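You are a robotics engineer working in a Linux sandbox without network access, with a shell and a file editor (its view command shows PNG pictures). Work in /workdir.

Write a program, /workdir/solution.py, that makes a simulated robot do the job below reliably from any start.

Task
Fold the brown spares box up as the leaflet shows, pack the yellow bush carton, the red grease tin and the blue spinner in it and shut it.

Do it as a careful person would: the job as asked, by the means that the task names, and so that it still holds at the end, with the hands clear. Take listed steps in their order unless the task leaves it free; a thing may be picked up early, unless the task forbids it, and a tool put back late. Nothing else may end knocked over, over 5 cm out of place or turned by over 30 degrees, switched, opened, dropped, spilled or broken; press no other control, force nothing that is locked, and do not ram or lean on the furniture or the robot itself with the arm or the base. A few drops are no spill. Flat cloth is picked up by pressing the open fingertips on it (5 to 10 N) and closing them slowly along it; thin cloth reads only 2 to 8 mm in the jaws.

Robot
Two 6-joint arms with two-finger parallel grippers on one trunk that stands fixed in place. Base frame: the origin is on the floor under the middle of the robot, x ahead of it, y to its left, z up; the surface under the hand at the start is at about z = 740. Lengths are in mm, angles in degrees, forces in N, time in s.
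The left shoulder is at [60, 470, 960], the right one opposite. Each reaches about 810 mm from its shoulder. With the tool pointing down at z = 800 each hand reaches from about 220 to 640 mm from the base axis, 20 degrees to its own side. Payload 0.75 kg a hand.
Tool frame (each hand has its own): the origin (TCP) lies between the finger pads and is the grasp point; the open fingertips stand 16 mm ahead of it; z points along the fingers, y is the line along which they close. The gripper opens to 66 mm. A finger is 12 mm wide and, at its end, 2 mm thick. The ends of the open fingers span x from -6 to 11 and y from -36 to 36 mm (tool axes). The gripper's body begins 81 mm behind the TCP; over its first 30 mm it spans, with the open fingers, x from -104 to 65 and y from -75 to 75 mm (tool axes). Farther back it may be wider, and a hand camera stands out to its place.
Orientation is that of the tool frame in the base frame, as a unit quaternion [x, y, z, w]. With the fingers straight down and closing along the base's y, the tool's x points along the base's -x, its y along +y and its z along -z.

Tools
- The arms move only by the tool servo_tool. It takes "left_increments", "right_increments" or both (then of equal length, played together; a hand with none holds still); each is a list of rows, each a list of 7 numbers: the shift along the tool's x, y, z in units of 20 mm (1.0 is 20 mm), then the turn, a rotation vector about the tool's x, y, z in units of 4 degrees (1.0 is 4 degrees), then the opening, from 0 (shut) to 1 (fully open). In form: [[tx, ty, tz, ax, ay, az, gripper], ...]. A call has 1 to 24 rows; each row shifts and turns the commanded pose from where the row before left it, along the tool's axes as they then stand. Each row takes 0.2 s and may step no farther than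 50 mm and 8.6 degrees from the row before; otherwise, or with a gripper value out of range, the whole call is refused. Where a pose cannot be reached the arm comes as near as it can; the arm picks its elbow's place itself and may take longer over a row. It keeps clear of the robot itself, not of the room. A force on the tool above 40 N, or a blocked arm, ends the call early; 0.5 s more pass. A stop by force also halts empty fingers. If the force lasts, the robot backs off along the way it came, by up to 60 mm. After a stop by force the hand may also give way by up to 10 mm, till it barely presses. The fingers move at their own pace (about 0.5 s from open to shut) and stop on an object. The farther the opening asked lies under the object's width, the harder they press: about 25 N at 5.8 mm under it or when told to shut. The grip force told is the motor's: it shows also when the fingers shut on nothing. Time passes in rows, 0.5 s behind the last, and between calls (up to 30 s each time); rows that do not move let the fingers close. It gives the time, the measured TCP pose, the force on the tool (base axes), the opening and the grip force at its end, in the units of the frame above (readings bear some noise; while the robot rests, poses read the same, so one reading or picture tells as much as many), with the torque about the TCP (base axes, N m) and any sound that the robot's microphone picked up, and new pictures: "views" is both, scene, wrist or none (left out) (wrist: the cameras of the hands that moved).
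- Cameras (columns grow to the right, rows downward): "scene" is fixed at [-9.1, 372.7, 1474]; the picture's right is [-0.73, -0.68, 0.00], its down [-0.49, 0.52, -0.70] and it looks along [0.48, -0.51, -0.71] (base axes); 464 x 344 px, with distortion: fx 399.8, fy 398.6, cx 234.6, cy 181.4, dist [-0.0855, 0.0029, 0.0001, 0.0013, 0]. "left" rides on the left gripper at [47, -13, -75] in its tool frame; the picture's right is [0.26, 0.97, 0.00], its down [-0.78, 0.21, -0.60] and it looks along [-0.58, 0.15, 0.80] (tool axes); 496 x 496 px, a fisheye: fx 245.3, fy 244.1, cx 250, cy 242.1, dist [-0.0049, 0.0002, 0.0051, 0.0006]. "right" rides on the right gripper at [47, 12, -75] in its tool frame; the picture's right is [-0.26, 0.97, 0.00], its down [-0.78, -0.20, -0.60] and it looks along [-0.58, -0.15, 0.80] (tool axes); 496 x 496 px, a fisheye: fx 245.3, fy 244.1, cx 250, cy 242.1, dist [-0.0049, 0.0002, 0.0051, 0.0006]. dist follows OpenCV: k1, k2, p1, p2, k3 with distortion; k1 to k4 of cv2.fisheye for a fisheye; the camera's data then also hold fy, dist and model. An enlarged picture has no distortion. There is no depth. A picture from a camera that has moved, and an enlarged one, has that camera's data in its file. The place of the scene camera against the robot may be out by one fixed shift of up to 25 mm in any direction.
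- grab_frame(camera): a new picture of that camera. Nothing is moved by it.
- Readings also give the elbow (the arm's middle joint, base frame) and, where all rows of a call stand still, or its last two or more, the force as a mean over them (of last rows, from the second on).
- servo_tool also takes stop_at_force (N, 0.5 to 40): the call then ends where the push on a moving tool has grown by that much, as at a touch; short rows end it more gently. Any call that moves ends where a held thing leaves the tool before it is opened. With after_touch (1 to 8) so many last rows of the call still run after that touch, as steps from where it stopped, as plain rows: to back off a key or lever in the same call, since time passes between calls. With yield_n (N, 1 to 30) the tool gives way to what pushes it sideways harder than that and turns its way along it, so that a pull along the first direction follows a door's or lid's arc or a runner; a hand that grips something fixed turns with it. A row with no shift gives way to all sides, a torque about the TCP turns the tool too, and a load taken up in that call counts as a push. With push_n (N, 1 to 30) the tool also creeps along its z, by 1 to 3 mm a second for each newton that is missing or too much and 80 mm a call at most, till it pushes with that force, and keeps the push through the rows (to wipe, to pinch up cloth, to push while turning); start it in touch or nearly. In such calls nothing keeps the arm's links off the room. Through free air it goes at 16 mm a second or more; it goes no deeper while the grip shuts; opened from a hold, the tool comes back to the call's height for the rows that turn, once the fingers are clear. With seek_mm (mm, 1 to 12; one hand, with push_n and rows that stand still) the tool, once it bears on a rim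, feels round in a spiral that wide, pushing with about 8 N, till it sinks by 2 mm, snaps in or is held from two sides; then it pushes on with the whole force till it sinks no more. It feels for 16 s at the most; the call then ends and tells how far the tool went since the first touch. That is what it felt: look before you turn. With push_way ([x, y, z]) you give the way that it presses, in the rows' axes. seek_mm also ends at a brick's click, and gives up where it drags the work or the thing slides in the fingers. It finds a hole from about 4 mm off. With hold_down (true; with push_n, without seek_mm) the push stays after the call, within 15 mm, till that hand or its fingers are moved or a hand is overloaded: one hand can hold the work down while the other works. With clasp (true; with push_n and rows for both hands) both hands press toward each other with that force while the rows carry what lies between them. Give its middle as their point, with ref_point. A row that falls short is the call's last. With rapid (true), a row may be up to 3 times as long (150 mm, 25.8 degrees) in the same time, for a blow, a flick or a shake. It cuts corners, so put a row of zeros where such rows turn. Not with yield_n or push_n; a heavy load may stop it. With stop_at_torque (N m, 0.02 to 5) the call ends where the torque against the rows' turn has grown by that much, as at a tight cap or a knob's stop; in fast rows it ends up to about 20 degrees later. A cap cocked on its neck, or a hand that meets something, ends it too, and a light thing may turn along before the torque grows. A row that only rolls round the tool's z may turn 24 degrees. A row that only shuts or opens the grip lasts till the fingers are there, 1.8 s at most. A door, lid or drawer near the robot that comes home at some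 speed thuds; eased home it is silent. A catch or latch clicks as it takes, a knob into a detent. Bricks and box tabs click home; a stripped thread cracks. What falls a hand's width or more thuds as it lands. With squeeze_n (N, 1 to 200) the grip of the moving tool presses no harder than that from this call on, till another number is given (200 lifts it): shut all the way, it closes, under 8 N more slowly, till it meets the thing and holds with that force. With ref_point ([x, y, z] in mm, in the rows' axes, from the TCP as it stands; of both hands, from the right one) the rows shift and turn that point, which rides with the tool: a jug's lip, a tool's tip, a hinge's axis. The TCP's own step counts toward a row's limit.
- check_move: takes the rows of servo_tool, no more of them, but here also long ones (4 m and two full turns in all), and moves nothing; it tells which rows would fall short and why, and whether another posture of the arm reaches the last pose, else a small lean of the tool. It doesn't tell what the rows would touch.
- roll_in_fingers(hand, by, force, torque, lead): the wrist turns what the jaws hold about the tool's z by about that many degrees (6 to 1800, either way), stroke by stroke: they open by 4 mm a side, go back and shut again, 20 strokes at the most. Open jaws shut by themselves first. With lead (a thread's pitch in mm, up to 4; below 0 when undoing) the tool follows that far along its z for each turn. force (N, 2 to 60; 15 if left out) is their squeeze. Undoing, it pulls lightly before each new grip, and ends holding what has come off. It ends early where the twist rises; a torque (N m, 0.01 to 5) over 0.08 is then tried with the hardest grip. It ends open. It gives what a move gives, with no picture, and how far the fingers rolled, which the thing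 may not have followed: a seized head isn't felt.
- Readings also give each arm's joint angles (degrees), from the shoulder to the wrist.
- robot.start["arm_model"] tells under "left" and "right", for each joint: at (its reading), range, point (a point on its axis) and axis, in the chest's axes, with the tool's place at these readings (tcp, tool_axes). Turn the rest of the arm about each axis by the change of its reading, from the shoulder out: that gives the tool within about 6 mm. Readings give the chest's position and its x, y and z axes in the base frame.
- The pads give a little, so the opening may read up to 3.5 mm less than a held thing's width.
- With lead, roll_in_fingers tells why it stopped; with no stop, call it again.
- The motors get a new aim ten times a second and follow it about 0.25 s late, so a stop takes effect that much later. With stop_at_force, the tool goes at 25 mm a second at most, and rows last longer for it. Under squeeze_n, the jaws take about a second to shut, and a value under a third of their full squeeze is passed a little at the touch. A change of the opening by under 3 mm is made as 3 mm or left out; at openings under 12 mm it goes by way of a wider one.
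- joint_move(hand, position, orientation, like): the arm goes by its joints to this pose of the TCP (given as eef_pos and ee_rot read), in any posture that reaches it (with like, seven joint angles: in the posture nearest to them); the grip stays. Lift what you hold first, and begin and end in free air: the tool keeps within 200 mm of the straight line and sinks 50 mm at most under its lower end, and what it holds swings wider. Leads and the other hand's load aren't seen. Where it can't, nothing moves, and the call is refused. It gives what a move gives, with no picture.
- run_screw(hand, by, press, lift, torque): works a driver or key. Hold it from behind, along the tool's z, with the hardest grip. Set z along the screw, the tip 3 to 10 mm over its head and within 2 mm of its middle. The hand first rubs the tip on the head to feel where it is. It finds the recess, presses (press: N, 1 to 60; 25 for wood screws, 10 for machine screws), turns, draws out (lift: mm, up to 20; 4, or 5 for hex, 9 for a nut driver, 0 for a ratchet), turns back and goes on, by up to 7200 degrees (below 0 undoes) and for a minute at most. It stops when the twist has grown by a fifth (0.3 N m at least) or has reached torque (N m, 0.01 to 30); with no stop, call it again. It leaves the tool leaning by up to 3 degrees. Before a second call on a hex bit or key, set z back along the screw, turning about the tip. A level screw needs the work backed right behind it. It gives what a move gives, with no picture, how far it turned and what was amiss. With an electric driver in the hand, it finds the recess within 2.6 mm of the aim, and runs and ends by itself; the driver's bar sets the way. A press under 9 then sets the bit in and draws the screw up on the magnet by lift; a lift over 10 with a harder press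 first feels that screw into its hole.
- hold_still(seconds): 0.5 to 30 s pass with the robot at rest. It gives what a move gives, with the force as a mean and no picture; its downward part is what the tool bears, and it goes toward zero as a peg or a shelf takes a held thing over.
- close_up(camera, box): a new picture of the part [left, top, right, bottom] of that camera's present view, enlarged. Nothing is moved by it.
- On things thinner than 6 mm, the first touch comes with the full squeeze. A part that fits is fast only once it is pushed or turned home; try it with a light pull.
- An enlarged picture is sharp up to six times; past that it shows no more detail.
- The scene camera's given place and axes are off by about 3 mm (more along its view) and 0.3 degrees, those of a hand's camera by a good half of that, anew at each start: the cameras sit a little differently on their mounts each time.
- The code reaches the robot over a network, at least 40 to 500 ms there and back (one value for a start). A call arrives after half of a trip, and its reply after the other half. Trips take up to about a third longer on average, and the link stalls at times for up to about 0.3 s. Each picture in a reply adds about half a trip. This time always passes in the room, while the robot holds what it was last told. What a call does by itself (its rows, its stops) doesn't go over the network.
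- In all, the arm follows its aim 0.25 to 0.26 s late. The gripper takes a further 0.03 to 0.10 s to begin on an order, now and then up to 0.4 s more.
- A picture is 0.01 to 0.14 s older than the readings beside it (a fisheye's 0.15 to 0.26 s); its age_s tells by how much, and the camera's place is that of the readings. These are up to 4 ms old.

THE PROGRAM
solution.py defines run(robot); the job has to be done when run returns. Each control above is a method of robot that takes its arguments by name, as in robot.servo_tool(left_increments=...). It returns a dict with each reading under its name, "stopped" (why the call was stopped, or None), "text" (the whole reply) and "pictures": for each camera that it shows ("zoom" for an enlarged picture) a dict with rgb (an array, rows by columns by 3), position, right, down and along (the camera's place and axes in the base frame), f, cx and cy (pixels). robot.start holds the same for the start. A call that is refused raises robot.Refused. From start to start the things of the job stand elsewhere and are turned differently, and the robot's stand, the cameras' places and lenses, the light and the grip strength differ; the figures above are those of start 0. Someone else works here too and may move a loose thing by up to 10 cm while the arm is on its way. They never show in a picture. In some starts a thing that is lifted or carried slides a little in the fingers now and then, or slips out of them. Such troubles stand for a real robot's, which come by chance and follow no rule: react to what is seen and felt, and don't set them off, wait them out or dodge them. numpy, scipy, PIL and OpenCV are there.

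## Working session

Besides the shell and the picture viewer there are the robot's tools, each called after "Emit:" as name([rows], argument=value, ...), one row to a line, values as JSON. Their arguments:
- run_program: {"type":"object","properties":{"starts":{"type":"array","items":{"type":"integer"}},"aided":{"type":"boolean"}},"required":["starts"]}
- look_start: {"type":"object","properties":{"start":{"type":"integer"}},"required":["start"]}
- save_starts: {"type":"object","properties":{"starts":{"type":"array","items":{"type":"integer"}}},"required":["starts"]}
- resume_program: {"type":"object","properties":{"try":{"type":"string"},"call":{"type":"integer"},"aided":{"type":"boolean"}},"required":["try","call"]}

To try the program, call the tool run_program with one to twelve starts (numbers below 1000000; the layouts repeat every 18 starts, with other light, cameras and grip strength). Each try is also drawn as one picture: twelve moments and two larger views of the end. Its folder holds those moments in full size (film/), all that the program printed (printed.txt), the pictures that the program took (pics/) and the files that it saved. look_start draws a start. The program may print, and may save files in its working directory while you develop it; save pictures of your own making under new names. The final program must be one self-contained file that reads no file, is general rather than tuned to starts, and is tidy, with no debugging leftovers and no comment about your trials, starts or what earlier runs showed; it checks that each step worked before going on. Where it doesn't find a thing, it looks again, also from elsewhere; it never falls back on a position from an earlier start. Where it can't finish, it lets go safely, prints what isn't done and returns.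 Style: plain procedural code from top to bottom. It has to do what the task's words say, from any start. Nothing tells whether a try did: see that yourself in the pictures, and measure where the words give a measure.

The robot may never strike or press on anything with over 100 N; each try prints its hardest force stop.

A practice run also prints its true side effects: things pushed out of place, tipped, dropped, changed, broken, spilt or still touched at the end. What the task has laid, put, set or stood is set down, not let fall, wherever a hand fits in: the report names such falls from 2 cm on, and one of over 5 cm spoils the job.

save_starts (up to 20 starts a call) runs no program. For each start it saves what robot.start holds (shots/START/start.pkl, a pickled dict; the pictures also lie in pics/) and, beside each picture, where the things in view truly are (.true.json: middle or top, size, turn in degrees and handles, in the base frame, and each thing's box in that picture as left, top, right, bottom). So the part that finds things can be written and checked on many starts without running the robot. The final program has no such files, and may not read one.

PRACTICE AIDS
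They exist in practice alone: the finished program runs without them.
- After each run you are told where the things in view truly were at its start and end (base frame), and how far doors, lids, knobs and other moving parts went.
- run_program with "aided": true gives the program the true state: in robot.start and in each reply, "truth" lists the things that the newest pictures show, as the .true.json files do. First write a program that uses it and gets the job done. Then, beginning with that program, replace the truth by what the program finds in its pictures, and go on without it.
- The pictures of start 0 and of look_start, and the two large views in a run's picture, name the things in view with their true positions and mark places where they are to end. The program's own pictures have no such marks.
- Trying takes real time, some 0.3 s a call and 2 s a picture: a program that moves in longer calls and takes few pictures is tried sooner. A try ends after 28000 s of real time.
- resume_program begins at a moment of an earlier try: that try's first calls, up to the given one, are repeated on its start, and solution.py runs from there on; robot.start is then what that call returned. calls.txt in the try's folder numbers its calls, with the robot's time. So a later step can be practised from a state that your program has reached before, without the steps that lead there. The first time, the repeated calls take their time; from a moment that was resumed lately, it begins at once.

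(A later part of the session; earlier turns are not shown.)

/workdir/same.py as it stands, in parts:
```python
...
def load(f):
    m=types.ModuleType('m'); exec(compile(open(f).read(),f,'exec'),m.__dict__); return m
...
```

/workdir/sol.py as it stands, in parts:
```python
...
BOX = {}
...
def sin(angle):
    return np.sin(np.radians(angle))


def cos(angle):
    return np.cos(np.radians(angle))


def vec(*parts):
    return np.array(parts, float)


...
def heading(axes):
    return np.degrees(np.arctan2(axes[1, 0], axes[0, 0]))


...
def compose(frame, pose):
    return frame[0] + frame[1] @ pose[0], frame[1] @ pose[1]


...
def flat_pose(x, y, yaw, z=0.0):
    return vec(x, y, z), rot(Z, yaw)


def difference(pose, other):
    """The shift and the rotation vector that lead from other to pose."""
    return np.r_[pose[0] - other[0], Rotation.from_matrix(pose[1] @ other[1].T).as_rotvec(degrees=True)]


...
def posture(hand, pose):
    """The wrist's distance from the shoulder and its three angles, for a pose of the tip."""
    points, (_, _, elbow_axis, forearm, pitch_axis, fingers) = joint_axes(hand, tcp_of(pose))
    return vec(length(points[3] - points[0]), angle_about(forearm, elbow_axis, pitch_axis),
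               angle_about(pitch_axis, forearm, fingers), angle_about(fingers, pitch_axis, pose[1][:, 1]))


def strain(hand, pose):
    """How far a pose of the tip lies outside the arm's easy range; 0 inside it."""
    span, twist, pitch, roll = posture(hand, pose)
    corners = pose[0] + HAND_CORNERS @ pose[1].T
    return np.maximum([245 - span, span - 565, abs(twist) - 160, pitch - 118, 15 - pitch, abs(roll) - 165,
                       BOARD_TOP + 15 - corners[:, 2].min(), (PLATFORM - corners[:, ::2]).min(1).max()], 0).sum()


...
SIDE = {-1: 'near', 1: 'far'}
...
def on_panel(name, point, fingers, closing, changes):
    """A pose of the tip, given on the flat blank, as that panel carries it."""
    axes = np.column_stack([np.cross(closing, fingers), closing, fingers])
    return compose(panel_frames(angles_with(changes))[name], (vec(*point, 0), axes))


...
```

```bash
cd /workdir; cat > tw6.py <<'EOF'
import pickle,glob,re,numpy as np
for d in sorted(glob.glob('runs/09[89]_start*')):
    o={}
    for f in sorted(glob.glob(d+'/view_*.pkl'))[30:]:
        v=pickle.load(open(f,'rb')); k=v['where'].split('>')[0]; t=v['true']
        if k in('fold_sides','fold_front_ears','fold_front','fold_back_ears','fold_back'): o.setdefault(k,[]).append((t.get('far side',0),t.get('near side',0)))
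    if len(o)==5: print(d[5:],' '.join(f"{k[5:]}:"+'>'.join(f"{a:.0f}/{b:.0f}" for a,b in (x[-1:] if k=='fold_sides' else [x[0],x[-1]])) for k,x in o.items()))
EOF
OMP_NUM_THREADS=1 timeout 300 python tw6.py
for s in 099_start120 099_start118 099_start121; do echo $s; grep "fold_wing" runs/$s/log.txt | cut -c1-150 | head -19 | tail -13; done
```

```text
099_start120
612 fold_wing>settle r [ 112. -217.  130.] e [-1.2 -0.2 -0.9] Fz 1 g 9.9 | box0,1,-0 
613 fold_wing>settle r [ 113. -217.  130.] e [-0.1  0.2 -0.4] Fz 1 g 9.9 | box0,1,0 
614 fold_wing r [ 113. -217.  130.] e [ 0.  -0.4 -0.9] Fz 1 g 2.0 | box0,1,0 
615 fold_wing r [  87. -194.  153.] e [ 0.9 -1.4 -1.7] Fz -5 g 2.3 | box0,1,0 wF=74
616 fold_wing r [  90. -195.  155.] e [ 0.7 -1.9  1.1] Fz 3 g 5.8 | box0,2,0 wF=55 lid=5
617 fold_wing>settle r [  92. -195.  155.] e [ 2.1 -1.8  1. ] Fz 0 g 8.7 | box0,2,0 wF=49
618 fold_wing>settle r [  92. -195.  155.] e [ 2.1 -2.   0.8] Fz 2 g 8.7 | box-0,2,0 
619 fold_wing r [  87. -194.  156.] e [-2.6 -0.6  1.6] Fz 4 g 2.3 | box0,2,0 wF=67
620 fold_wing r [  62. -178.  166.] e [ 7.7 -6.4  0.3] Fz -1 g 2.0 | box-1,1,-0 wF=129
621 fold_wing r [  57. -182.  165.] e [ 10.  -12.5  -1. ] Fz -3 g 2.0 | box-1,1,-0 wF=145 lid=1 tk=-21
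622 fold_wing r [  55. -187.  162.] e [ 10.8 -13.5  -1. ] Fz -3 g 2.3 | box-2,1,-0 wF=153 lid=-2 tk=-27
624 fold_wing r [  72. -196.  157.] e [-1.9 -3.5  1.5] Fz 4 g 2.0 | box-2,2,-0 wF=94 lid=0 tk=-5
625 fold_wing r [  75. -195.  155.] e [ 0.6 -2.2 -0.1] Fz 1 g 29.9 | box-2,2,-0 wF=91
099_start118
611 fold_wing>settle r [ 114. -218.  130.] e [ 0.7 -0.6 -0.7] Fz 1 g 10.0 | box1,-1,0 
612 fold_wing r [ 114. -217.  130.] e [ 0.8  0.1 -0.5] Fz 2 g 2.0 | box1,-1,0 
613 fold_wing r [  86. -193.  154.] e [-0.4 -0.2 -1.3] Fz -4 g 2.0 | box1,-1,-0 wF=74
614 fold_wing r [  91. -195.  155.] e [ 0.9 -2.1  0.5] Fz 0 g 7.8 | box1,-1,-0 wF=52 lid=3
615 fold_wing>settle r [  91. -195.  155.] e [ 1.4 -1.2  0.8] Fz 3 g 8.0 | box1,-1,0 
616 fold_wing>settle r [  91. -195.  155.] e [ 1.4 -1.3  0.5] Fz 4 g 8.2 | box1,-1,0 
617 fold_wing r [  88. -194.  154.] e [-1.5 -0.1  0.4] Fz 6 g 2.2 | box1,-1,1 wF=66
618 fold_wing r [  59. -175.  166.] e [ 4.8 -3.5 -0.3] Fz -3 g 2.0 | box-0,-1,0 wF=129
619 fold_wing r [  54. -178.  164.] e [ 7.1 -9.1 -1.7] Fz -3 g 2.0 | box-0,-2,-0 wF=144 lid=1 tk=-21
620 fold_wing r [  52. -184.  161.] e [  7.6 -10.6  -2.3] Fz -3 g 2.0 | box-1,-2,-0 wF=152 lid=-2 tk=-34
622 fold_wing r [  71. -194.  157.] e [-3.4 -1.7  1.7] Fz 3 g 2.0 | box-2,-1,-0 wF=93 lid=-0 tk=-3
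623 fold_wing r [  74. -194.  156.] e [-0.1 -1.8  0.6] Fz 0 g 30.0 | box-2,-1,-0 wF=91
624 fold_wing r [  71. -216.  254.] e [ 1.3 -0.7  0.8] Fz -6 g 30.0 | box-2,-1,-0 
099_start121
574 fold_wing>settle r [ 113. -218.  130.] e [ 0.3 -0.9 -0.8] Fz 0 g 9.8 | box0,0,-0 
575 fold_wing r [ 113. -217.  130.] e [-0.1 -0.3 -0.2] Fz 1 g 2.0 | box0,0,-0 
576 fold_wing r [  87. -194.  154.] e [ 1.3 -1.  -0.7] Fz -2 g 2.0 | box0,0,-0 wF=74
577 fold_wing r [  94. -198.  154.] e [ 4.5 -5.1 -0. ] Fz -2 g 8.6 | box-0,0,-1 wF=55
578 fold_wing>settle r [  94. -198.  154.] e [ 4.  -4.5 -0.1] Fz 0 g 8.6 | box-0,0,-1 
579 fold_wing>settle r [  93. -198.  154.] e [ 3.4 -4.4  0. ] Fz -2 g 8.6 | box-0,0,-1 
580 fold_wing r [  89. -196.  155.] e [-0.5 -2.7  1. ] Fz 2 g 2.0 | box-0,0,-0 wF=67
581 fold_wing r [  57. -174.  168.] e [ 2.5 -2.1  1.9] Fz 1 g 2.0 | box-0,0,-0 wF=128 lid=4
582 fold_wing r [  51. -175.  166.] e [ 4.1 -5.9  0.4] Fz 0 g 2.0 | box-0,1,-0 wF=144 tk=-14
583 fold_wing r [  48. -179.  164.] e [ 3.5 -5.4  1.1] Fz 0 g 2.0 | box-1,1,-0 wF=157 lid=1 tk=-28
585 fold_wing r [  74. -196.  155.] e [-0.3 -1.8  1.2] Fz 1 g 2.0 | box-1,1,-0 wF=94 lid=4 tk=1
586 fold_wing r [  74. -196.  154.] e [-0.3 -1.6 -0.2] Fz 0 g 30.0 | box-1,1,-0 lid=-0
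587 fold_wing r [  69. -215.  251.] e [-0.7  1.9  0.2] Fz -7 g 30.0 | box-1,1,-0 
```

```bash
cd /workdir; cat > tw6.py <<'EOF'
import pickle,glob,re,numpy as np
for d in sorted(glob.glob('runs/099_start*')):
    o=[];last=None
    for f in sorted(glob.glob(d+'/view_*.pkl'))[30:]:
        v=pickle.load(open(f,'rb')); k=v['where'].split('>')[0]; t=v['true']
        x=(round(t.get('far side',0)),round(t.get('near side',0)))
        if x!=last and x[0]>75 and x[1]>75: o.append(f"{k[-6:]}:{x[0]}/{x[1]}")
        last=x
    print(d[5:],*o)
EOF
OMP_NUM_THREADS=1 timeout 300 python tw6.py
grep -n "sF=\|sN=" runs/099_start120/log.txt | cut -c1-150 | tail -42; grep -B3 -A1 "fold_wing r" runs/099_start120/log.txt | grep '!!' | head
```

```text
099_start102 d_side:83/88 ld_ear:83/87 look:89/89 ld_ear:89/90 ld_ear:92/90 look:91/90
099_start103 d_side:84/86 ld_ear:84/83 look:89/89 ld_ear:91/89
099_start112 d_side:84/87 ld_ear:84/86 _front:84/85 look:89/90 ld_ear:89/89 ld_ear:91/89
099_start113 d_side:83/88 ld_ear:83/84 ld_ear:84/84 _front:83/84 look:89/89 ld_ear:91/89
099_start114 d_side:85/88 look:89/89 ld_ear:89/90 ld_ear:90/90
099_start115 d_side:85/87 ld_ear:85/83 _front:85/84 look:89/89 ld_ear:91/89 acking:91/90
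099_start116 d_side:85/86 ld_ear:85/84 _front:85/83 look:89/89 ld_ear:91/89
099_start117 d_side:85/87 _front:85/86 look:89/89 ld_ear:92/89 look:91/89
099_start118 d_side:84/87 ld_ear:85/87 _front:85/86 look:84/86 look:89/89 ld_ear:90/90 ld_ear:92/90 look:91/90
099_start119 d_side:85/87 ld_ear:85/84 _front:85/83 look:89/89 ld_ear:91/89
099_start120 d_side:83/86 ld_ear:83/85 ld_ear:84/85 look:89/89 ld_ear:91/89
099_start121 d_side:84/87 ld_ear:84/83 look:89/89 ld_ear:91/89
247:## look 309 r True 97 [381.5   3.2] 1.8 err [ 0.2  0.3 -0.1] sN=86 eNF=-10 eNB=-10
267:331 fold_side>crack_side r [100. -57.   5.] e [-0.3 -0.1  0. ] Fz 19 g 63.5 | box-0,1,-0 sF=5
268:332 fold_side>crack_side r [100. -57.   7.] e [-0.6 -0.2  0.1] Fz 19 g 63.2 | box-0,1,-0 sF=10
269:333 fold_side>crack_side r [ 99. -57.   9.] e [-0.6 -0.3 -0.1] Fz 16 g 62.9 | box-0,1,-0 sF=14
270:334 fold_side>crack_side r [ 98. -57.  11.] e [-1.2 -0.7 -0.2] Fz 14 g 62.6 | box-1,1,-0 sF=19
271:335 fold_side>crack_side r [ 97. -57.  13.] e [-1.4 -0.9 -0.3] Fz 14 g 62.1 | box-1,1,-0 sF=24
272:336 fold_side>crack_side r [ 96. -58.  15.] e [-1.3 -1.6 -0.3] Fz 14 g 61.2 | box-1,1,-0 sF=29
273:337 fold_side>crack_side r [ 95. -58.  17.] e [-1.2 -1.6 -0.1] Fz 16 g 60.3 | box-1,1,-0 sF=34
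274:338 fold_side>crack_side r [ 90. -58.  16.] e [-5.5 -1.8 -2.8] Fz 19 g 48.7 | box-1,1,-0 sF=11
284:349 fold_side>sweep_side r [100. -54.  10.] e [-0.9  0.5  3.4] Fz -6 g 60.9 | box-1,-1,0 sF=15
285:351 fold_side>sweep_side r [ 21. -54.  43.] e [-9.6  0.8 -4.1] Fz -6 g 60.0 | box-4,-2,-1 sF=22
288:## look 355 r True 98 [377.5   3.4] -0.3 err [ 0.5  0.8 -0.3] sF=21
296:363 fold_side>crack_side r [ 98. -56.   4.] e [-0.4 -0.5 -0.1] Fz 20 g 56.3 | box-1,-1,-0 sF=28
297:364 fold_side>crack_side r [ 98. -56.   6.] e [-1.2 -0.5 -0.4] Fz 18 g 55.7 | box-1,-1,-0 sF=32
298:365 fold_side>crack_side r [ 97. -56.   8.] e [-1.3 -0.9 -0.2] Fz 17 g 54.8 | box-1,-1,-0 sF=38
299:366 fold_side>crack_side r [ 96. -57.  10.] e [-1.7 -1.4 -0.3] Fz 16 g 53.9 | box-1,-1,-0 sF=43
300:367 fold_side>crack_side r [ 95. -57.  12.] e [-2.  -1.9 -0.2] Fz 16 g 53.1 | box-1,-1,-0 sF=48
301:368 fold_side>crack_side r [ 95. -57.  14.] e [-2.  -2.1 -0.5] Fz 16 g 52.2 | box-1,-1,-0 sF=52
302:369 fold_side>crack_side r [ 94. -58.  15.] e [-2.  -2.5 -0.5] Fz 16 g 51.0 | box-1,-1,-0 sF=57
303:370 fold_side>crack_side r [ 93. -57.  17.] e [-1.4 -2.2 -0.5] Fz 17 g 49.3 | box-1,-1,-0 sF=62
304:371 fold_side>crack_side r [ 99. -56.  80.] e [-0.6 -1.  -0.1] Fz 0 g 65.8 | box-1,-1,-0 sF=30
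306:## look 374 r True 90 90 [376.1   3.3] -0.6 err [-0.   0.9 -0.1] sF=12(30)
314:383 fold_side>sweep_side r [ 32. -59.  46.] e [ 1.6 -3.9 -0.5] Fz -5 g 60.6 | box-0,-1,0 sF=119
315:384 fold_side>sweep_side r [ 71. -56.  94.] e [ 1.2 -1.1  0.8] Fz -7 g 60.0 | box-0,-1,0 sF=60
317:## look 387 r True 97 [376.    3.2] -0.7 err [ 0.2  0.8 -0.2] sF=60
325:395 fold_side>sweep_side r [ 74. -54.  31.] e [-7.7  0.9 -1.5] Fz -5 g 60.0 | box-0,-1,0 sF=65
326:396 fold_side>sweep_side r [ 25. -57.  30.] e [ 6.4 -2.5  5.1] Fz 11 g 60.3 | box-0,-1,0 eFB=-4 eFF=-4 sF=137
327:397 fold_side>sweep_side r [ 24. -58.  29.] e [ 5.5 -2.5  4.1] Fz 9 g 60.3 | box-0,-1,0 eFB=-8 eFF=-8 sF=139
328:399 fold_side>sweep_side r [ 68. -55.  84.] e [-0.6  0.2 -0.8] Fz -8 g 60.0 | box-1,-1,0 eFB=-1 eFF=-1 sF=83
330:## look 402 r True 96 [375.9   1.8] -0.6 err [ 0.5 -0.8  0.1] sF=84 eFF=-2 eFB=-1
352:425 fold_ear l [-65.  50.  32.] e [-0.2 -2.4  0.1] Fz 3 g 2.3 | box1,-0,0 eNF=148 sN=84
363:438 fold_ear l [ 85. 120.  29.] e [-0.6  0.7 -1.4] Fz 0 g 2.3 | box0,-1,0 sF=85
364:439 fold_ear l [50. 95. 35.] e [-1.2 -0.4  0. ] Fz 3 g 2.3 | box0,-1,0 eFF=69 sF=82
365:440 fold_ear l [63. 49. 32.] e [-3.1 -3.2 -0.7] Fz 0 g 2.3 | box0,-1,0 eFF=146 sF=85
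366:442 fold_ear l [45. 83. 32.] e [-4.5 -1.8 -2.5] Fz -6 g 2.3 | box1,-1,0 eFF=88 sF=87
367:443 fold_ear l [49. 86. 34.] e [-0.4  0.8 -1. ] Fz -5 g 20.3 | box1,-1,0 sF=84
387:464 raise_front>slip_finger_under r [-84. -20.  48.] e [ 0.  -0.4  0. ] Fz -7 g 2.0 | box-0,2,0 t4 sN=81
389:466 raise_front>slip_finger_under r [-84. -20.  29.] e [-0.  -0.1  1.2] Fz 3 g 2.0 | box-1,0,0 fw=7 in=2 sN=85 top=3
418:498 roll_front l [ 0. 77. 54.] e [ 0.  -1.   0.2] Fz 5 g 60.0 | box0,-0,0 fw=88 eFF=95 sF=87 eNF=95 sN=87 top=78
419:499 roll_front l [-0. 81. 46.] e [-0.2  1.   0.2] Fz 7 g 60.0 | box0,-0,0 fw=84 eFF=89 sF=90 eNF=89 sN=90 top=92
478:561 fold_ear r [ 46. -86.  29.] e [-0.4 -1.  -3. ] Fz -6 g 2.3 | box-0,-0,-0 eFB=88 sF=92
730:== end 831 1405.3 cpu 37 sN=89 fw=90 eNF=90 top=84 bk=87 eNB=89 in=95 sF=91 eFF=90 eFB=90 lid=91 wN=93 wF=91 tk=89
   !! right fold_wing>settle Lmin=204
   !! right fold_wing Lmin=201
   !! right fold_wing Lmin=205
```

```bash
cd /workdir; cat > tw7.py <<'EOF'
import pickle,glob,numpy as np,types
np.set_printoptions(precision=1,suppress=True,linewidth=200)
m=types.ModuleType('m'); exec(compile(open('sol.py').read(),'sol.py','exec'),m.__dict__)
for d in sorted(glob.glob('runs/099_start*')):
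    T=[]; f=open(d+'/trace.pkl','rb')
    while 1:
        try: T.append(pickle.load(f))
        except EOFError: break
    W=[t for t in T if t['where']=='fold_wing' and t['hand']=='right']
    st=pickle.load(open(d+'/state_8.pkl','rb'))[0]; fr=st['BOX']['frame']
    t=W[6]
    def post(p): return m.posture('right',(p[0]+p[1]@m.TIP,p[1]))
    print(d[9:],t['n'],'box',fr[0][:2],round(m.heading(fr[1])),'cmd',post(t['cmd']),'read',post(t['read']),'diff',m.difference(t['read'],t['cmd']),'F',t['F'])
EOF
OMP_NUM_THREADS=1 python tw7.py; python - <<'EOF'
import pickle
s=pickle.load(open('/workdir/shots/0/start.pkl','rb'))
print([j['range'] for j in s['arm_model']['right']['joints']] if 'joints' in s['arm_model']['right'] else s['arm_model']['right'])
EOF
```

```text
start102 593 box [379.7   8.7] 1 cmd [376.8 -23.1  27.8 -86.8] read [375.3 -22.8  28.3 -84.5] diff [ -3.2  -2.8 -11.6  -0.1   2.   -2.2] F [4.5, 5.4, 0.4]
start103 603 box [380.9   1.5] -5 cmd [362.3 -30.6  24.2 -75.9] read [360.4 -30.3  24.3 -74.2] diff [  5.  -11.2 -12.9  -0.2   1.8  -3. ] F [13.0, 8.6, -3.7]
start112 587 box [378.5  -9.9] -2 cmd [356.5 -22.9  24.8 -83.9] read [356.9 -22.7  25.4 -82.9] diff [  3.5  -8.  -11.5  -0.8   1.7  -2.1] F [13.5, 7.4, -3.8]
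start113 602 box [382.2  -7.6] -2 cmd [359.6 -23.1  24.7 -86.8] read [358.9 -22.8  25.1 -85.4] diff [ -0.3  -4.3 -12.1  -0.5   1.8  -1.8] F [7.7, 7.8, -1.3]
start114 650 box [379.9  -3. ] -1 cmd [365.9 -25.2  22.  -84.8] read [366.3 -24.7  22.5 -83.6] diff [  0.9  -3.8 -13.6  -0.5   2.   -1.8] F [8.0, 7.5, -0.6]
start115 610 box [378.5  -0.5] -4 cmd [359.6 -29.6  23.4 -78. ] read [361.7 -28.7  24.2 -76.1] diff [  9.7 -12.4 -11.5  -0.    2.2  -4.2] F [11.7, 5.3, -1.8]
start116 704 box [383.5  -1.3] -2 cmd [366.8 -27.4  25.3 -87. ] read [368.  -26.8  26.  -86.6] diff [  5.2  -8.4 -12.6  -0.9   1.7  -2.1] F [12.8, 7.1, -2.4]
start117 605 box [389.2   0.1] -4 cmd [369.2 -29.5  27.9 -84.4] read [368.6 -29.2  28.3 -83.4] diff [  1.8  -6.7 -11.4  -0.6   1.5  -1.9] F [9.0, 6.3, -1.5]
start118 620 box [369.5   6.7] -2 cmd [364.4 -32.3  26.4 -77.9] read [365.2 -31.4  27.  -75.5] diff [  6.4 -10.4 -13.9   0.2   2.4  -4.2] F [12.1, 8.9, -3.3]
start119 603 box [388.9  -9. ] -3 cmd [363.4 -23.8  23.8 -85.3] read [363.4 -23.9  24.5 -84.3] diff [  3.2  -8.  -13.8  -1.1   1.7  -1.9] F [12.4, 8.0, -5.0]
start120 622 box [371.4   2.6] -1 cmd [365.1 -26.4  27.8 -81.7] read [366.5 -25.8  28.3 -79.6] diff [  9.  -13.  -12.5  -0.    2.1  -4.3] F [14.3, 7.1, -3.4]
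start121 583 box [374.2  -2. ] -4 cmd [355.6 -30.2  23.4 -77.2] read [356.  -29.9  24.  -76.1] diff [  2.3  -5.3 -10.3  -0.6   1.5  -1.9] F [8.9, 7.6, -0.2]
{'at': [53.03, 21.38, 0.0, 67.95, 0.14, 91.57, 52.58], 'range': [[-175.0, 175.0], [-104.0, 70.0], [0.0, 0.0], [2.0, 178.0], [-175.0, 175.0], [-105.0, 126.0], [-175.0, 175.0]], 'point': [[60.0, -470.0, -48.0], [60.0, -470.0, 0.0], [60.0, -470.0, 0.0], [159.1, -338.3, 257.7], [279.4, -178.6, 260.0], [339.5, -98.7, 261.2], [338.4, -99.8, 156.5]], 'axis': [[0.0, 0.0, 1.0], [-0.7989, 0.6014, 0.0], [0.0, 0.0, 0.0], [-0.7989, 0.6014, 0.0], [0.6014, 0.7989, 0.0118], [-0.7989, 0.6014, 0.0025], [-0.0113, -0.0109, -0.9999]], 'slides': [False, False, False, False, False, False, False], 'tcp': [337.4, -100.9, 61.5], 'tool_axes': [[-0.9999, -0.007, 0.0106], [-0.0071, 0.9999, -0.0108], [-0.0105, -0.0109, -0.9999]]}
```

```bash
cd /workdir; cat > tw8.py <<'EOF'
import glob,re,pickle
for d in sorted(glob.glob('runs/099_start*'))+['runs/095_start5','runs/095_start26','runs/098_start101']:
    L=[l for l in open(d+'/log.txt') if re.match(r'\d+ fold_ear r',l)]
    def e(l):
        v=re.search(r'e \[([^\]]*)\]',l)[1].split(); return f"{float(v[0]):+.0f},{float(v[2]):+.0f}"
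    L=[l for l in L if float(re.search(r' g ([\d.]+)',l)[1])<8]
    side=[(lambda t:(t['near side'],t['far side']))(v['true']) for v in (pickle.load(open(f,'rb')) for f in sorted(glob.glob(d+'/view_*.pkl'))[45:]) if 'slip' in v['where'] or v['where'].startswith('fold_back') or v['where'].startswith('fold_wing')][-1:]
    print(d[5:],' '.join(e(l) for l in L[:4]),'|',' '.join(e(l) for l in L[4:]),side)
EOF
OMP_NUM_THREADS=1 python tw8.py; sed -n '/fold_ear r/p' runs/099_start120/log.txt | cut -c1-140
```

```text
099_start102 -1,-1 +1,-0 +1,+1 +1,-0 | -2,-1 -3,-1 -3,-0 -5,-2 [(89.5, 91.4)]
099_start103 +1,-1 +1,-0 +2,-0 +1,-0 | +1,+0 +2,+0 +0,+0 -1,-2 [(88.9, 91.3)]
099_start112 +1,-1 +3,+0 +2,+0 +2,+0 | +1,-2 +0,-0 -2,-2 -3,-3 [(89.1, 91.3)]
099_start113 -0,-2 +2,-0 +2,+2 +2,+1 | -1,-1 -2,-1 -2,-1 -4,-2 [(88.8, 90.6)]
099_start114 +1,-0 -1,-0 -0,-0 -1,-0 | -0,-2 -1,-1 -2,-2 -3,-2 [(89.8, 90.1)]
099_start115 +3,-1 +2,-0 +2,-1 +2,-0 | +2,-0 +2,+1 +1,-0 +0,-2 [(88.7, 91.3)]
099_start116 +0,-2 +2,-1 +2,-0 +1,-1 | +0,-3 +1,-0 +1,-2 +0,-2 [(88.8, 90.9)]
099_start117 +0,-1 +1,-1 +1,-1 +0,-1 | +1,-1 +0,-0 -0,-1 -2,-3 [(89.1, 91.4)]
099_start118 +0,-1 -2,-0 -1,-1 -1,-1 | -1,-2 -2,-1 -3,-1 -4,-3 [(89.9, 91.4)]
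099_start119 +1,-1 +2,-0 +2,+0 +2,-0 | +0,-1 +0,+0 +0,-0 -1,-2 [(88.8, 91.1)]
099_start120 +0,-1 +2,+0 +2,+1 +1,-0 | -0,-1 +1,-1 +1,-1 -0,-3 [(88.8, 91.4)]
099_start121 -0,-1 +4,-0 +2,+1 +3,+1 | -1,-3 -2,-1 -4,-2 -5,-3 [(89.1, 91.1)]
095_start5 -1,-3 +5,-1 +3,+3 +4,-0 | -0,+0 -1,-0 -1,+0 +0,+0 [(89.0, 89.1)]
095_start26 -0,-1 +2,-0 +2,+0 +2,+0 | -0,-1 -2,-1 -3,-1 -5,-2 [(88.8, 90.1)]
098_start101 -1,-2 +2,-1 +1,+0 +2,-0 | -1,-1 -0,-1 -1,-1 -2,-2 [(88.8, 90.5)]
542 fold_ear r [ -88. -120.   30.] e [ 0.5 -1.  -1.3] Fz 2 g 2.0 | box-0,1,0 
543 fold_ear r [-46. -98.  32.] e [ 1.8 -1.8  0.2] Fz 1 g 2.3 | box-0,0,-0 eNB=68
545 fold_ear r [-62. -52.  32.] e [1.6 1.  0.9] Fz 1 g 2.0 | box-1,-1,-0 t1 eNB=149
547 fold_ear r [-45. -86.  31.] e [ 1.3 -1.5 -0.5] Fz -7 g 2.0 | box-1,-1,-0 eNB=88
548 fold_ear r [-45. -86.  32.] e [ 1.4 -1.   0.8] Fz -6 g 20.0 | box-1,-1,-0 
549 fold_ear r [-46. -87.  92.] e [ 0.5 -1.8  0.2] Fz -8 g 20.0 | box-1,-1,-0 
557 fold_ear r [  82. -120.   30.] e [-0.5 -0.4 -1.4] Fz 3 g 2.3 | box0,-0,0 
558 fold_ear r [ 49. -97.  31.] e [ 1.  -1.2 -0.7] Fz 1 g 2.3 | box-0,-0,-0 eFB=69
559 fold_ear r [ 64. -55.  30.] e [ 0.8 -2.  -1.3] Fz 1 g 2.3 | box-1,-0,-0 eFB=149
561 fold_ear r [ 46. -86.  29.] e [-0.4 -1.  -3. ] Fz -6 g 2.3 | box-0,-0,-0 eFB=88 sF=92
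562 fold_ear r [ 46. -86.  29.] e [ 0.1 -0.8 -2.7] Fz 0 g 20.3 | box-0,-0,-0 
563 fold_ear r [ 47. -85.  92.] e [ 0.9 -0.2  0.1] Fz -6 g 20.3 | box-0,-0,-0 
```

```bash
cd /workdir; grep "fold_wing\|TROUBLE" runs/098_start103/log.txt | cut -c1-130 | sed -n '14,72p'; grep -l "fold_wing" runs/0[6-9]*/log.txt | while read f; do python - "$f" <<'EOF'
import sys,re
L=[l for l in open(sys.argv[1]) if re.match(r'\d+ fold_wing>travel r',l)]
if len(L)>2: print(sys.argv[1],[re.search(r'\[[^\]]*\]',l)[0] for l in L])
EOF
done
```

```text
608 fold_wing r [  88. -194.  154.] e [-2.  -0.9  0.3] Fz 4 g 2.0 | box-0,1,-0 wF=66 lid=8
609 fold_wing r [  59. -176.  166.] e [ 3.9 -4.9 -0.4] Fz -2 g 2.0 | box-1,1,-0 wF=129 lid=5
610 fold_wing r [  54. -178.  165.] e [ 6.2 -8.8 -1.1] Fz -1 g 2.0 | box-1,1,-0 wF=144 lid=2 tk=-18
611 fold_wing r [  50. -181.  163.] e [ 5.9 -7.8 -0.1] Fz -2 g 2.0 | box-1,1,-0 wF=156 lid=-1 tk=-31
613 fold_wing r [  72. -198.  154.] e [-2.2 -3.7 -0.1] Fz 2 g 2.0 | box-2,1,-1 wF=94 lid=2 tk=1
614 fold_wing r [  72. -197.  153.] e [-2.1 -2.6 -0.7] Fz 0 g 29.9 | box-2,1,-1 lid=-0
615 fold_wing r [  68. -220.  253.] e [-0.  -1.5  1.9] Fz -6 g 29.9 | box-2,1,-1 
616 fold_wing>look>travel r [ -12. -252.  300.] e [-1.6 -1.7 -0. ] Fz 3 g 65.8 | box-2,1,-1 
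   !! right fold_wing>travel Lmin=208
620 fold_wing>travel r [-114. -326.  187.] e [-0.5  0.6  0.2] Fz -1 g 43.8 | box1,-0,0 
   !! right fold_wing>settle Lmin=196
621 fold_wing>settle r [-114. -286.  157.] e [-0.8  2.   0.7] Fz 5 g 43.8 | box1,-0,-0 
   !! right fold_wing>settle Lmin=196
622 fold_wing>settle r [-115. -286.  155.] e [-1.9  1.7 -1.2] Fz 4 g 43.8 | box1,-0,-0 
   !! right fold_wing>settle Lmin=196
623 fold_wing>settle r [-115. -287.  156.] e [-2.1  0.8 -0.1] Fz -7 g 43.8 | box1,-0,-0 
   !! right fold_wing>settle Lmin=196
624 fold_wing>settle r [-112. -288.  156.] e [ 0.9 -0.1  0.4] Fz 0 g 43.8 | box1,-0,-0 
   !! right fold_wing Lmin=196
625 fold_wing r [-113. -234.  113.] e [-0.4 -2.  -0.3] Fz 4 g 43.8 | box1,-0,-0 
   !! right fold_wing Lmin=201
## TROUBLE 626 fold_wing a pose was out of reach
626 fold_wing r [-113. -199.  145.] e [ -0.4 -20.6 -15.2] Fz -3 g 19.1 | box1,-0,-0 
   !! right fold_wing>travel Lmin=211
648 fold_wing>travel r [-112. -325.  188.] e [ 1.4 -0.5 -2.1] Fz 0 g 43.5 | box1,-0,0 
   !! right fold_wing>settle Lmin=200
649 fold_wing>settle r [-111. -287.  160.] e [ 1.9 -1.5  0.9] Fz 5 g 43.5 | box1,-0,0 
   !! right fold_wing>settle Lmin=200
650 fold_wing>settle r [-113. -286.  159.] e [ 0.1 -0.7 -0.4] Fz -2 g 43.5 | box1,-0,0 
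   !! right fold_wing Lmin=199
651 fold_wing r [-113. -231.  114.] e [ 0.4 -0.9 -0.9] Fz 3 g 43.5 | box1,-0,0 
   !! right fold_wing Lmin=204
## TROUBLE 652 fold_wing a pose was out of reach
652 fold_wing r [-114. -199.  143.] e [ -1.2 -21.5 -17. ] Fz -4 g 18.8 | box1,-0,0 
   !! right fold_wing>travel Lmin=208
675 fold_wing>travel r [-114. -327.  189.] e [-1.  -2.1 -0.8] Fz 0 g 44.1 | box0,-0,0 
   !! right fold_wing>settle Lmin=197
676 fold_wing>settle r [-115. -286.  157.] e [-1.9  0.1 -1.4] Fz 5 g 44.1 | box0,-0,-0 
   !! right fold_wing>settle Lmin=197
677 fold_wing>settle r [-114. -286.  156.] e [-1.4 -0.2 -2. ] Fz 1 g 44.1 | box0,0,0 
   !! right fold_wing>settle Lmin=197
678 fold_wing>settle r [-114. -286.  157.] e [-0.7 -0.1 -1.2] Fz -7 g 44.1 | box0,0,0 
   !! right fold_wing Lmin=196
679 fold_wing r [-114. -232.  113.] e [-0.7 -0.6 -1. ] Fz 3 g 44.1 | box0,0,0 
   !! right fold_wing Lmin=202
## TROUBLE 680 fold_wing a pose was out of reach
680 fold_wing r [-114. -199.  144.] e [ -1.4 -20.  -14.9] Fz -4 g 18.3 | box0,0,0 
   !! right fold_wing>travel Lmin=204
704 fold_wing>travel r [-115. -326.  186.] e [-1.7  0.5 -1.8] Fz 0 g 44.1 | box0,0,0 
   !! right fold_wing>settle Lmin=194
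705 fold_wing>settle r [-115. -288.  158.] e [-2.3 -0.9  0.7] Fz 5 g 44.1 | box0,-0,0 
   !! right fold_wing>settle Lmin=194
706 fold_wing>settle r [-115. -287.  157.] e [-1.8 -0.4  0.4] Fz 1 g 44.1 | box0,-0,-0 
   !! right fold_wing Lmin=192
707 fold_wing r [-115. -235.  113.] e [-1.7 -3.3 -0.7] Fz 3 g 44.1 | box0,-0,-0 
   !! right fold_wing Lmin=200
## TROUBLE 708 fold_wing a pose was out of reach
708 fold_wing r [-114. -200.  143.] e [ -1.1 -20.8 -16.6] Fz -3 g 18.6 | box0,0,-0 
runs/093_start4/log.txt ['[ 113. -325.  188.]', '[  88. -267.  240.]', '[-114. -337.  167.]']
runs/098_start103/log.txt ['[ 115. -327.  189.]', '[-114. -326.  187.]', '[-112. -325.  188.]', '[-114. -327.  189.]', '[-115. -326.  186.]']
```

```bash
cd /workdir; grep "fold_wing\|TROUBLE\|## look" runs/093_start4/log.txt | cut -c1-140 | grep -A45 -m1 "fold_wing>travel" ; cat > tw9.py <<'EOF'
import pickle,glob,numpy as np,types
np.set_printoptions(precision=0,suppress=True,linewidth=200)
m=types.ModuleType('m'); exec(compile(open('sol.py').read(),'sol.py','exec'),m.__dict__)
from numpy import array
m.BOX.update(angles=dict.fromkeys(m.PANELS,0.))
for bx in(370,389):
  fr=m.flat_pose(bx,0,-2,m.FLOOR)
  for side in(1,-1):
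    name=m.SIDE[side]+' wing'
    for back,lid,fold,slant in((38,0,0,0),(38,0,88,33),(43,18,76,33),(43,18,88,33),(45,0,70,33),(63,0,70,33)):
        p,a=m.on_panel(name,(side*113,-271),m.vec(m.sin(-side*slant),m.cos(slant),0),m.Z,{name:fold,'back wall':back,'lid':lid})
        print(bx,name,back,lid,fold,p,*[m.posture('right',m.compose(fr,(p-k*a[:,2],a))) for k in(120,70,0)],round(m.strain('right',m.compose(fr,(p,a)))))
EOF
python tw9.py
```

```text
646 fold_wing>travel r [ 113. -325.  188.] e [-0.  -1.2 -3. ] Fz 1 g 43.9 | box1,-1,-0 
647 fold_wing>settle r [ 111. -285.  158.] e [-1.8 -0.1 -1.5] Fz 4 g 43.9 | box1,-1,-0 
648 fold_wing>settle r [ 112. -284.  157.] e [-1.5  1.  -2.9] Fz 1 g 43.9 | box1,-1,-0 
649 fold_wing>settle r [ 112. -285.  157.] e [-1.4 -0.2 -2. ] Fz -2 g 43.9 | box0,-1,-0 
650 fold_wing>settle r [ 113. -285.  160.] e [0.4 0.  0.8] Fz -4 g 43.9 | box0,-1,-0 
651 fold_wing r [ 113. -230.  115.] e [ 0.4 -0.  -0.4] Fz 2 g 43.9 | box0,-1,-0 
652 fold_wing r [ 113. -217.  128.] e [-0.1 -0.2 -2.8] Fz 1 g 10.1 | box0,-1,-0 
653 fold_wing>settle r [ 114. -217.  130.] e [ 0.6  0.1 -0.7] Fz -6 g 10.1 | box0,-1,-0 
654 fold_wing>settle r [ 112. -217.  130.] e [-0.8 -0.1 -0.3] Fz -5 g 10.1 | box0,-1,-0 
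655 fold_wing r [ 112. -217.  130.] e [-0.8 -0.5 -0.5] Fz 1 g 2.0 | box0,-1,-0 
656 fold_wing r [  87. -194.  153.] e [ 1.4 -1.1 -1.6] Fz -3 g 2.2 | box0,-1,0 wF=73
657 fold_wing r [  93. -198.  153.] e [ 3.8 -5.  -0.6] Fz -1 g 8.5 | box0,-1,-0 wF=55
658 fold_wing>settle r [  92. -195.  153.] e [ 2.2 -2.  -0.8] Fz -1 g 8.5 | box0,-1,-0 
659 fold_wing>settle r [  88. -193.  152.] e [-2.   0.4 -1.8] Fz 0 g 9.2 | box0,-1,0 
660 fold_wing r [  85. -192.  153.] e [-4.8  1.1 -1.2] Fz 0 g 2.0 | box1,-1,0 wF=68
661 fold_wing r [  59. -177.  164.] e [ 4.4 -5.2 -2.1] Fz -3 g 2.0 | box-2,-2,-2 wF=130 lid=4 tk=1
662 fold_wing r [  55. -181.  162.] e [  7.8 -11.9  -4. ] Fz -3 g 2.0 | box-2,-2,-2 wF=144 lid=-1 tk=-28
663 fold_wing r [  54. -192.  156.] e [  9.9 -18.1  -7.4] Fz -6 g 3.1 | box-2,-2,-2 wF=147 lid=-9 tk=-34
665 fold_wing r [  70. -194.  154.] e [-4.2 -1.4 -0.6] Fz 3 g 2.0 | box-2,-3,-1 wF=94 lid=-4 tk=-17
666 fold_wing r [  73. -192.  154.] e [-1.   0.2 -0.9] Fz 2 g 29.9 | box-2,-3,-1 wF=88 lid=-2
667 fold_wing r [  67. -213.  250.] e [-1.4  0.7 -1.3] Fz -5 g 29.9 | box-2,-3,-1 bk=37
668 fold_wing>look>travel r [ -12. -249.  298.] e [-1.8  0.7 -1.8] Fz 2 g 65.9 | box-2,-3,-1 
## look 670 r True 97 [396.8  -8.7] -1.9 err [-1.1  1.3  0.5] top=83(80) in=96(99) bk=34(37) wF=84
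671 fold_wing>travel r [  88. -267.  240.] e [ 0.6  1.2 -1.5] Fz -4 g 43.9 | box1,-1,-0 
672 fold_wing>settle r [  84. -248.  194.] e [-1.   0.5 -1.5] Fz 4 g 43.9 | box1,-1,-0 
673 fold_wing r [  82. -220.  130.] e [ 0.5  0.4 -1.6] Fz 4 g 43.9 | box1,-1,-0 
674 fold_wing r [  80. -221.  128.] e [-0.9 -0.2 -3.9] Fz 5 g 2.0 | box1,-1,-0 wF=83
675 fold_wing r [  58. -174.  162.] e [ 3.4 -2.3 -3.7] Fz -5 g 1.8 | box1,-1,-1 wF=130 lid=1
676 fold_wing r [  52. -175.  161.] e [ 4.6 -5.7 -4.5] Fz -5 g 1.8 | box0,-2,-1 wF=146 tk=-27
677 fold_wing r [  50. -183.  158.] e [ 5.3 -9.1 -5.6] Fz -5 g 2.2 | box-0,-2,-1 wF=152 lid=-2 tk=-41
679 fold_wing r [  71. -208.  142.] e [-3.2 -1.6 -2.5] Fz 2 g 2.0 | box-1,-2,-1 wF=94 tk=-22
680 fold_wing r [  73. -206.  143.] e [-1.4  0.4 -1.8] Fz 2 g 29.9 | box-1,-2,-1 wF=91
681 fold_wing r [  66. -234.  236.] e [-2.   1.2 -2.1] Fz -5 g 29.9 | box-0,-2,-1 
682 fold_wing>look>travel r [ -10. -252.  297.] e [ 0.  -2.5 -3. ] Fz 1 g 65.9 | box-0,-2,-1 
## look 684 r True 96 [395.3  -9.3] -2.6 err [-1.   1.5  0.4] top=83(80) in=96(99) bk=34(39) wF=86
   !! right fold_wing>travel Lmin=224
685 fold_wing>travel r [-114. -337.  167.] e [-1.2  1.5 -3.9] Fz 3 g 43.9 | box1,-1,-0 
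   !! right fold_wing>settle Lmin=211
686 fold_wing>settle r [-114. -297.  139.] e [-0.6  0.4 -3.3] Fz 4 g 43.9 | box1,-1,-0 
   !! right fold_wing>settle Lmin=211
687 fold_wing>settle r [-114. -297.  140.] e [-0.9  0.5 -2.2] Fz -7 g 43.9 | box1,-1,-0 
   !! right fold_wing>settle Lmin=211
688 fold_wing>settle r [-113. -297.  142.] e [-0.3  0.4 -0.7] Fz -8 g 43.9 | box1,-1,-0 
   !! right fold_wing Lmin=209
689 fold_wing r [-114. -239.  100.] e [-1.3  0.2 -3.1] Fz 5 g 43.9 | box1,-1,-0 
   !! right fold_wing Lmin=208
370 far wing 38 0 0 [ 113. -232.  114.] [425.  55.  73. -27.] [418.  59.  67. -28.] [419.  65.  59. -31.] 0
370 far wing 38 0 88 [  79. -210.  142.] [482.  18.  77. -68.] [465.  19.  69. -69.] [449.  20.  58. -70.] 0
370 far wing 43 18 76 [  86. -159.  168.] [619.   3. 123. -38.] [591.   2. 109. -38.] [557.   2.  92. -38.] 0
370 far wing 43 18 88 [  79. -158.  169.] [593.  -2. 111. -46.] [567.  -2.  98. -46.] [537.  -2.  84. -46.] 0
370 far wing 45 0 70 [  90. -193.  154.] [561.  17.  99. -47.] [537.  17.  90. -48.] [510.  17.  78. -49.] 0
370 far wing 63 0 70 [  90. -141.  180.] [651.   4. 125. -31.] [621.   4. 121. -31.] [585.   4. 104. -32.] 20
370 near wing 38 0 0 [-113. -232.  114.] [215.  57.  70. -36.] [202.  67.  58. -40.] [203.  89.  46. -53.] 42
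370 near wing 38 0 88 [ -79. -210.  142.] [360.  16.  67. 121.] [338.  16.  57. 121.] [318.  19.  43. 119.] 0
370 near wing 43 18 76 [ -86. -159.  168.] [474.  -8.  88. 142.] [446.  -8.  79. 143.] [414.  -9.  66. 143.] 0
370 near wing 43 18 88 [ -79. -158.  169.] [497.  -3.  94. 147.] [467.  -3.  84. 147.] [432.  -3.  71. 147.] 0
370 near wing 45 0 70 [ -90. -193.  154.] [364.  -1.  65. 130.] [342.  -1.  55. 130.] [323.  -2.  42. 130.] 0
370 near wing 63 0 70 [ -90. -141.  180.] [490. -12.  91. 141.] [462. -12.  82. 141.] [429. -12.  69. 142.] 0
389 far wing 38 0 0 [ 113. -232.  114.] [443.  55.  74. -25.] [437.  58.  68. -26.] [438.  64.  60. -29.] 0
389 far wing 38 0 88 [  79. -210.  142.] [498.  18.  79. -69.] [481.  19.  71. -69.] [465.  20.  60. -70.] 0
389 far wing 43 18 76 [  86. -159.  168.] [632.   3. 122. -39.] [605.   2. 118. -39.] [571.   2.  96. -40.] 6
389 far wing 43 18 88 [  79. -158.  169.] [606.  -3. 119. -48.] [580.  -2. 101. -47.] [551.  -2.  87. -47.] 0
389 far wing 45 0 70 [  90. -193.  154.] [577.  17. 103. -46.] [553.  17.  93. -48.] [527.  17.  80. -49.] 0
389 far wing 63 0 70 [  90. -141.  180.] [665.   4. 125. -32.] [635.   4. 121. -32.] [599.   4. 110. -33.] 34
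389 near wing 38 0 0 [-113. -232.  114.] [231.  57.  69. -36.] [219.  67.  58. -40.] [221.  86.  47. -52.] 24
389 near wing 38 0 88 [ -79. -210.  142.] [372.  16.  68. 119.] [350.  17.  58. 118.] [331.  20.  44. 117.] 0
389 near wing 43 18 76 [ -86. -159.  168.] [482.  -8.  89. 140.] [454.  -8.  79. 140.] [423.  -9.  67. 140.] 0
389 near wing 43 18 88 [ -79. -158.  169.] [506.  -3.  94. 145.] [477.  -3.  85. 145.] [442.  -3.  72. 145.] 0
389 near wing 45 0 70 [ -90. -193.  154.] [372.  -0.  65. 126.] [351.  -0.  55. 126.] [333.  -0.  42. 127.] 0
389 near wing 63 0 70 [ -90. -141.  180.] [497. -12.  91. 138.] [469. -12.  82. 139.] [438. -12.  69. 139.] 0
```

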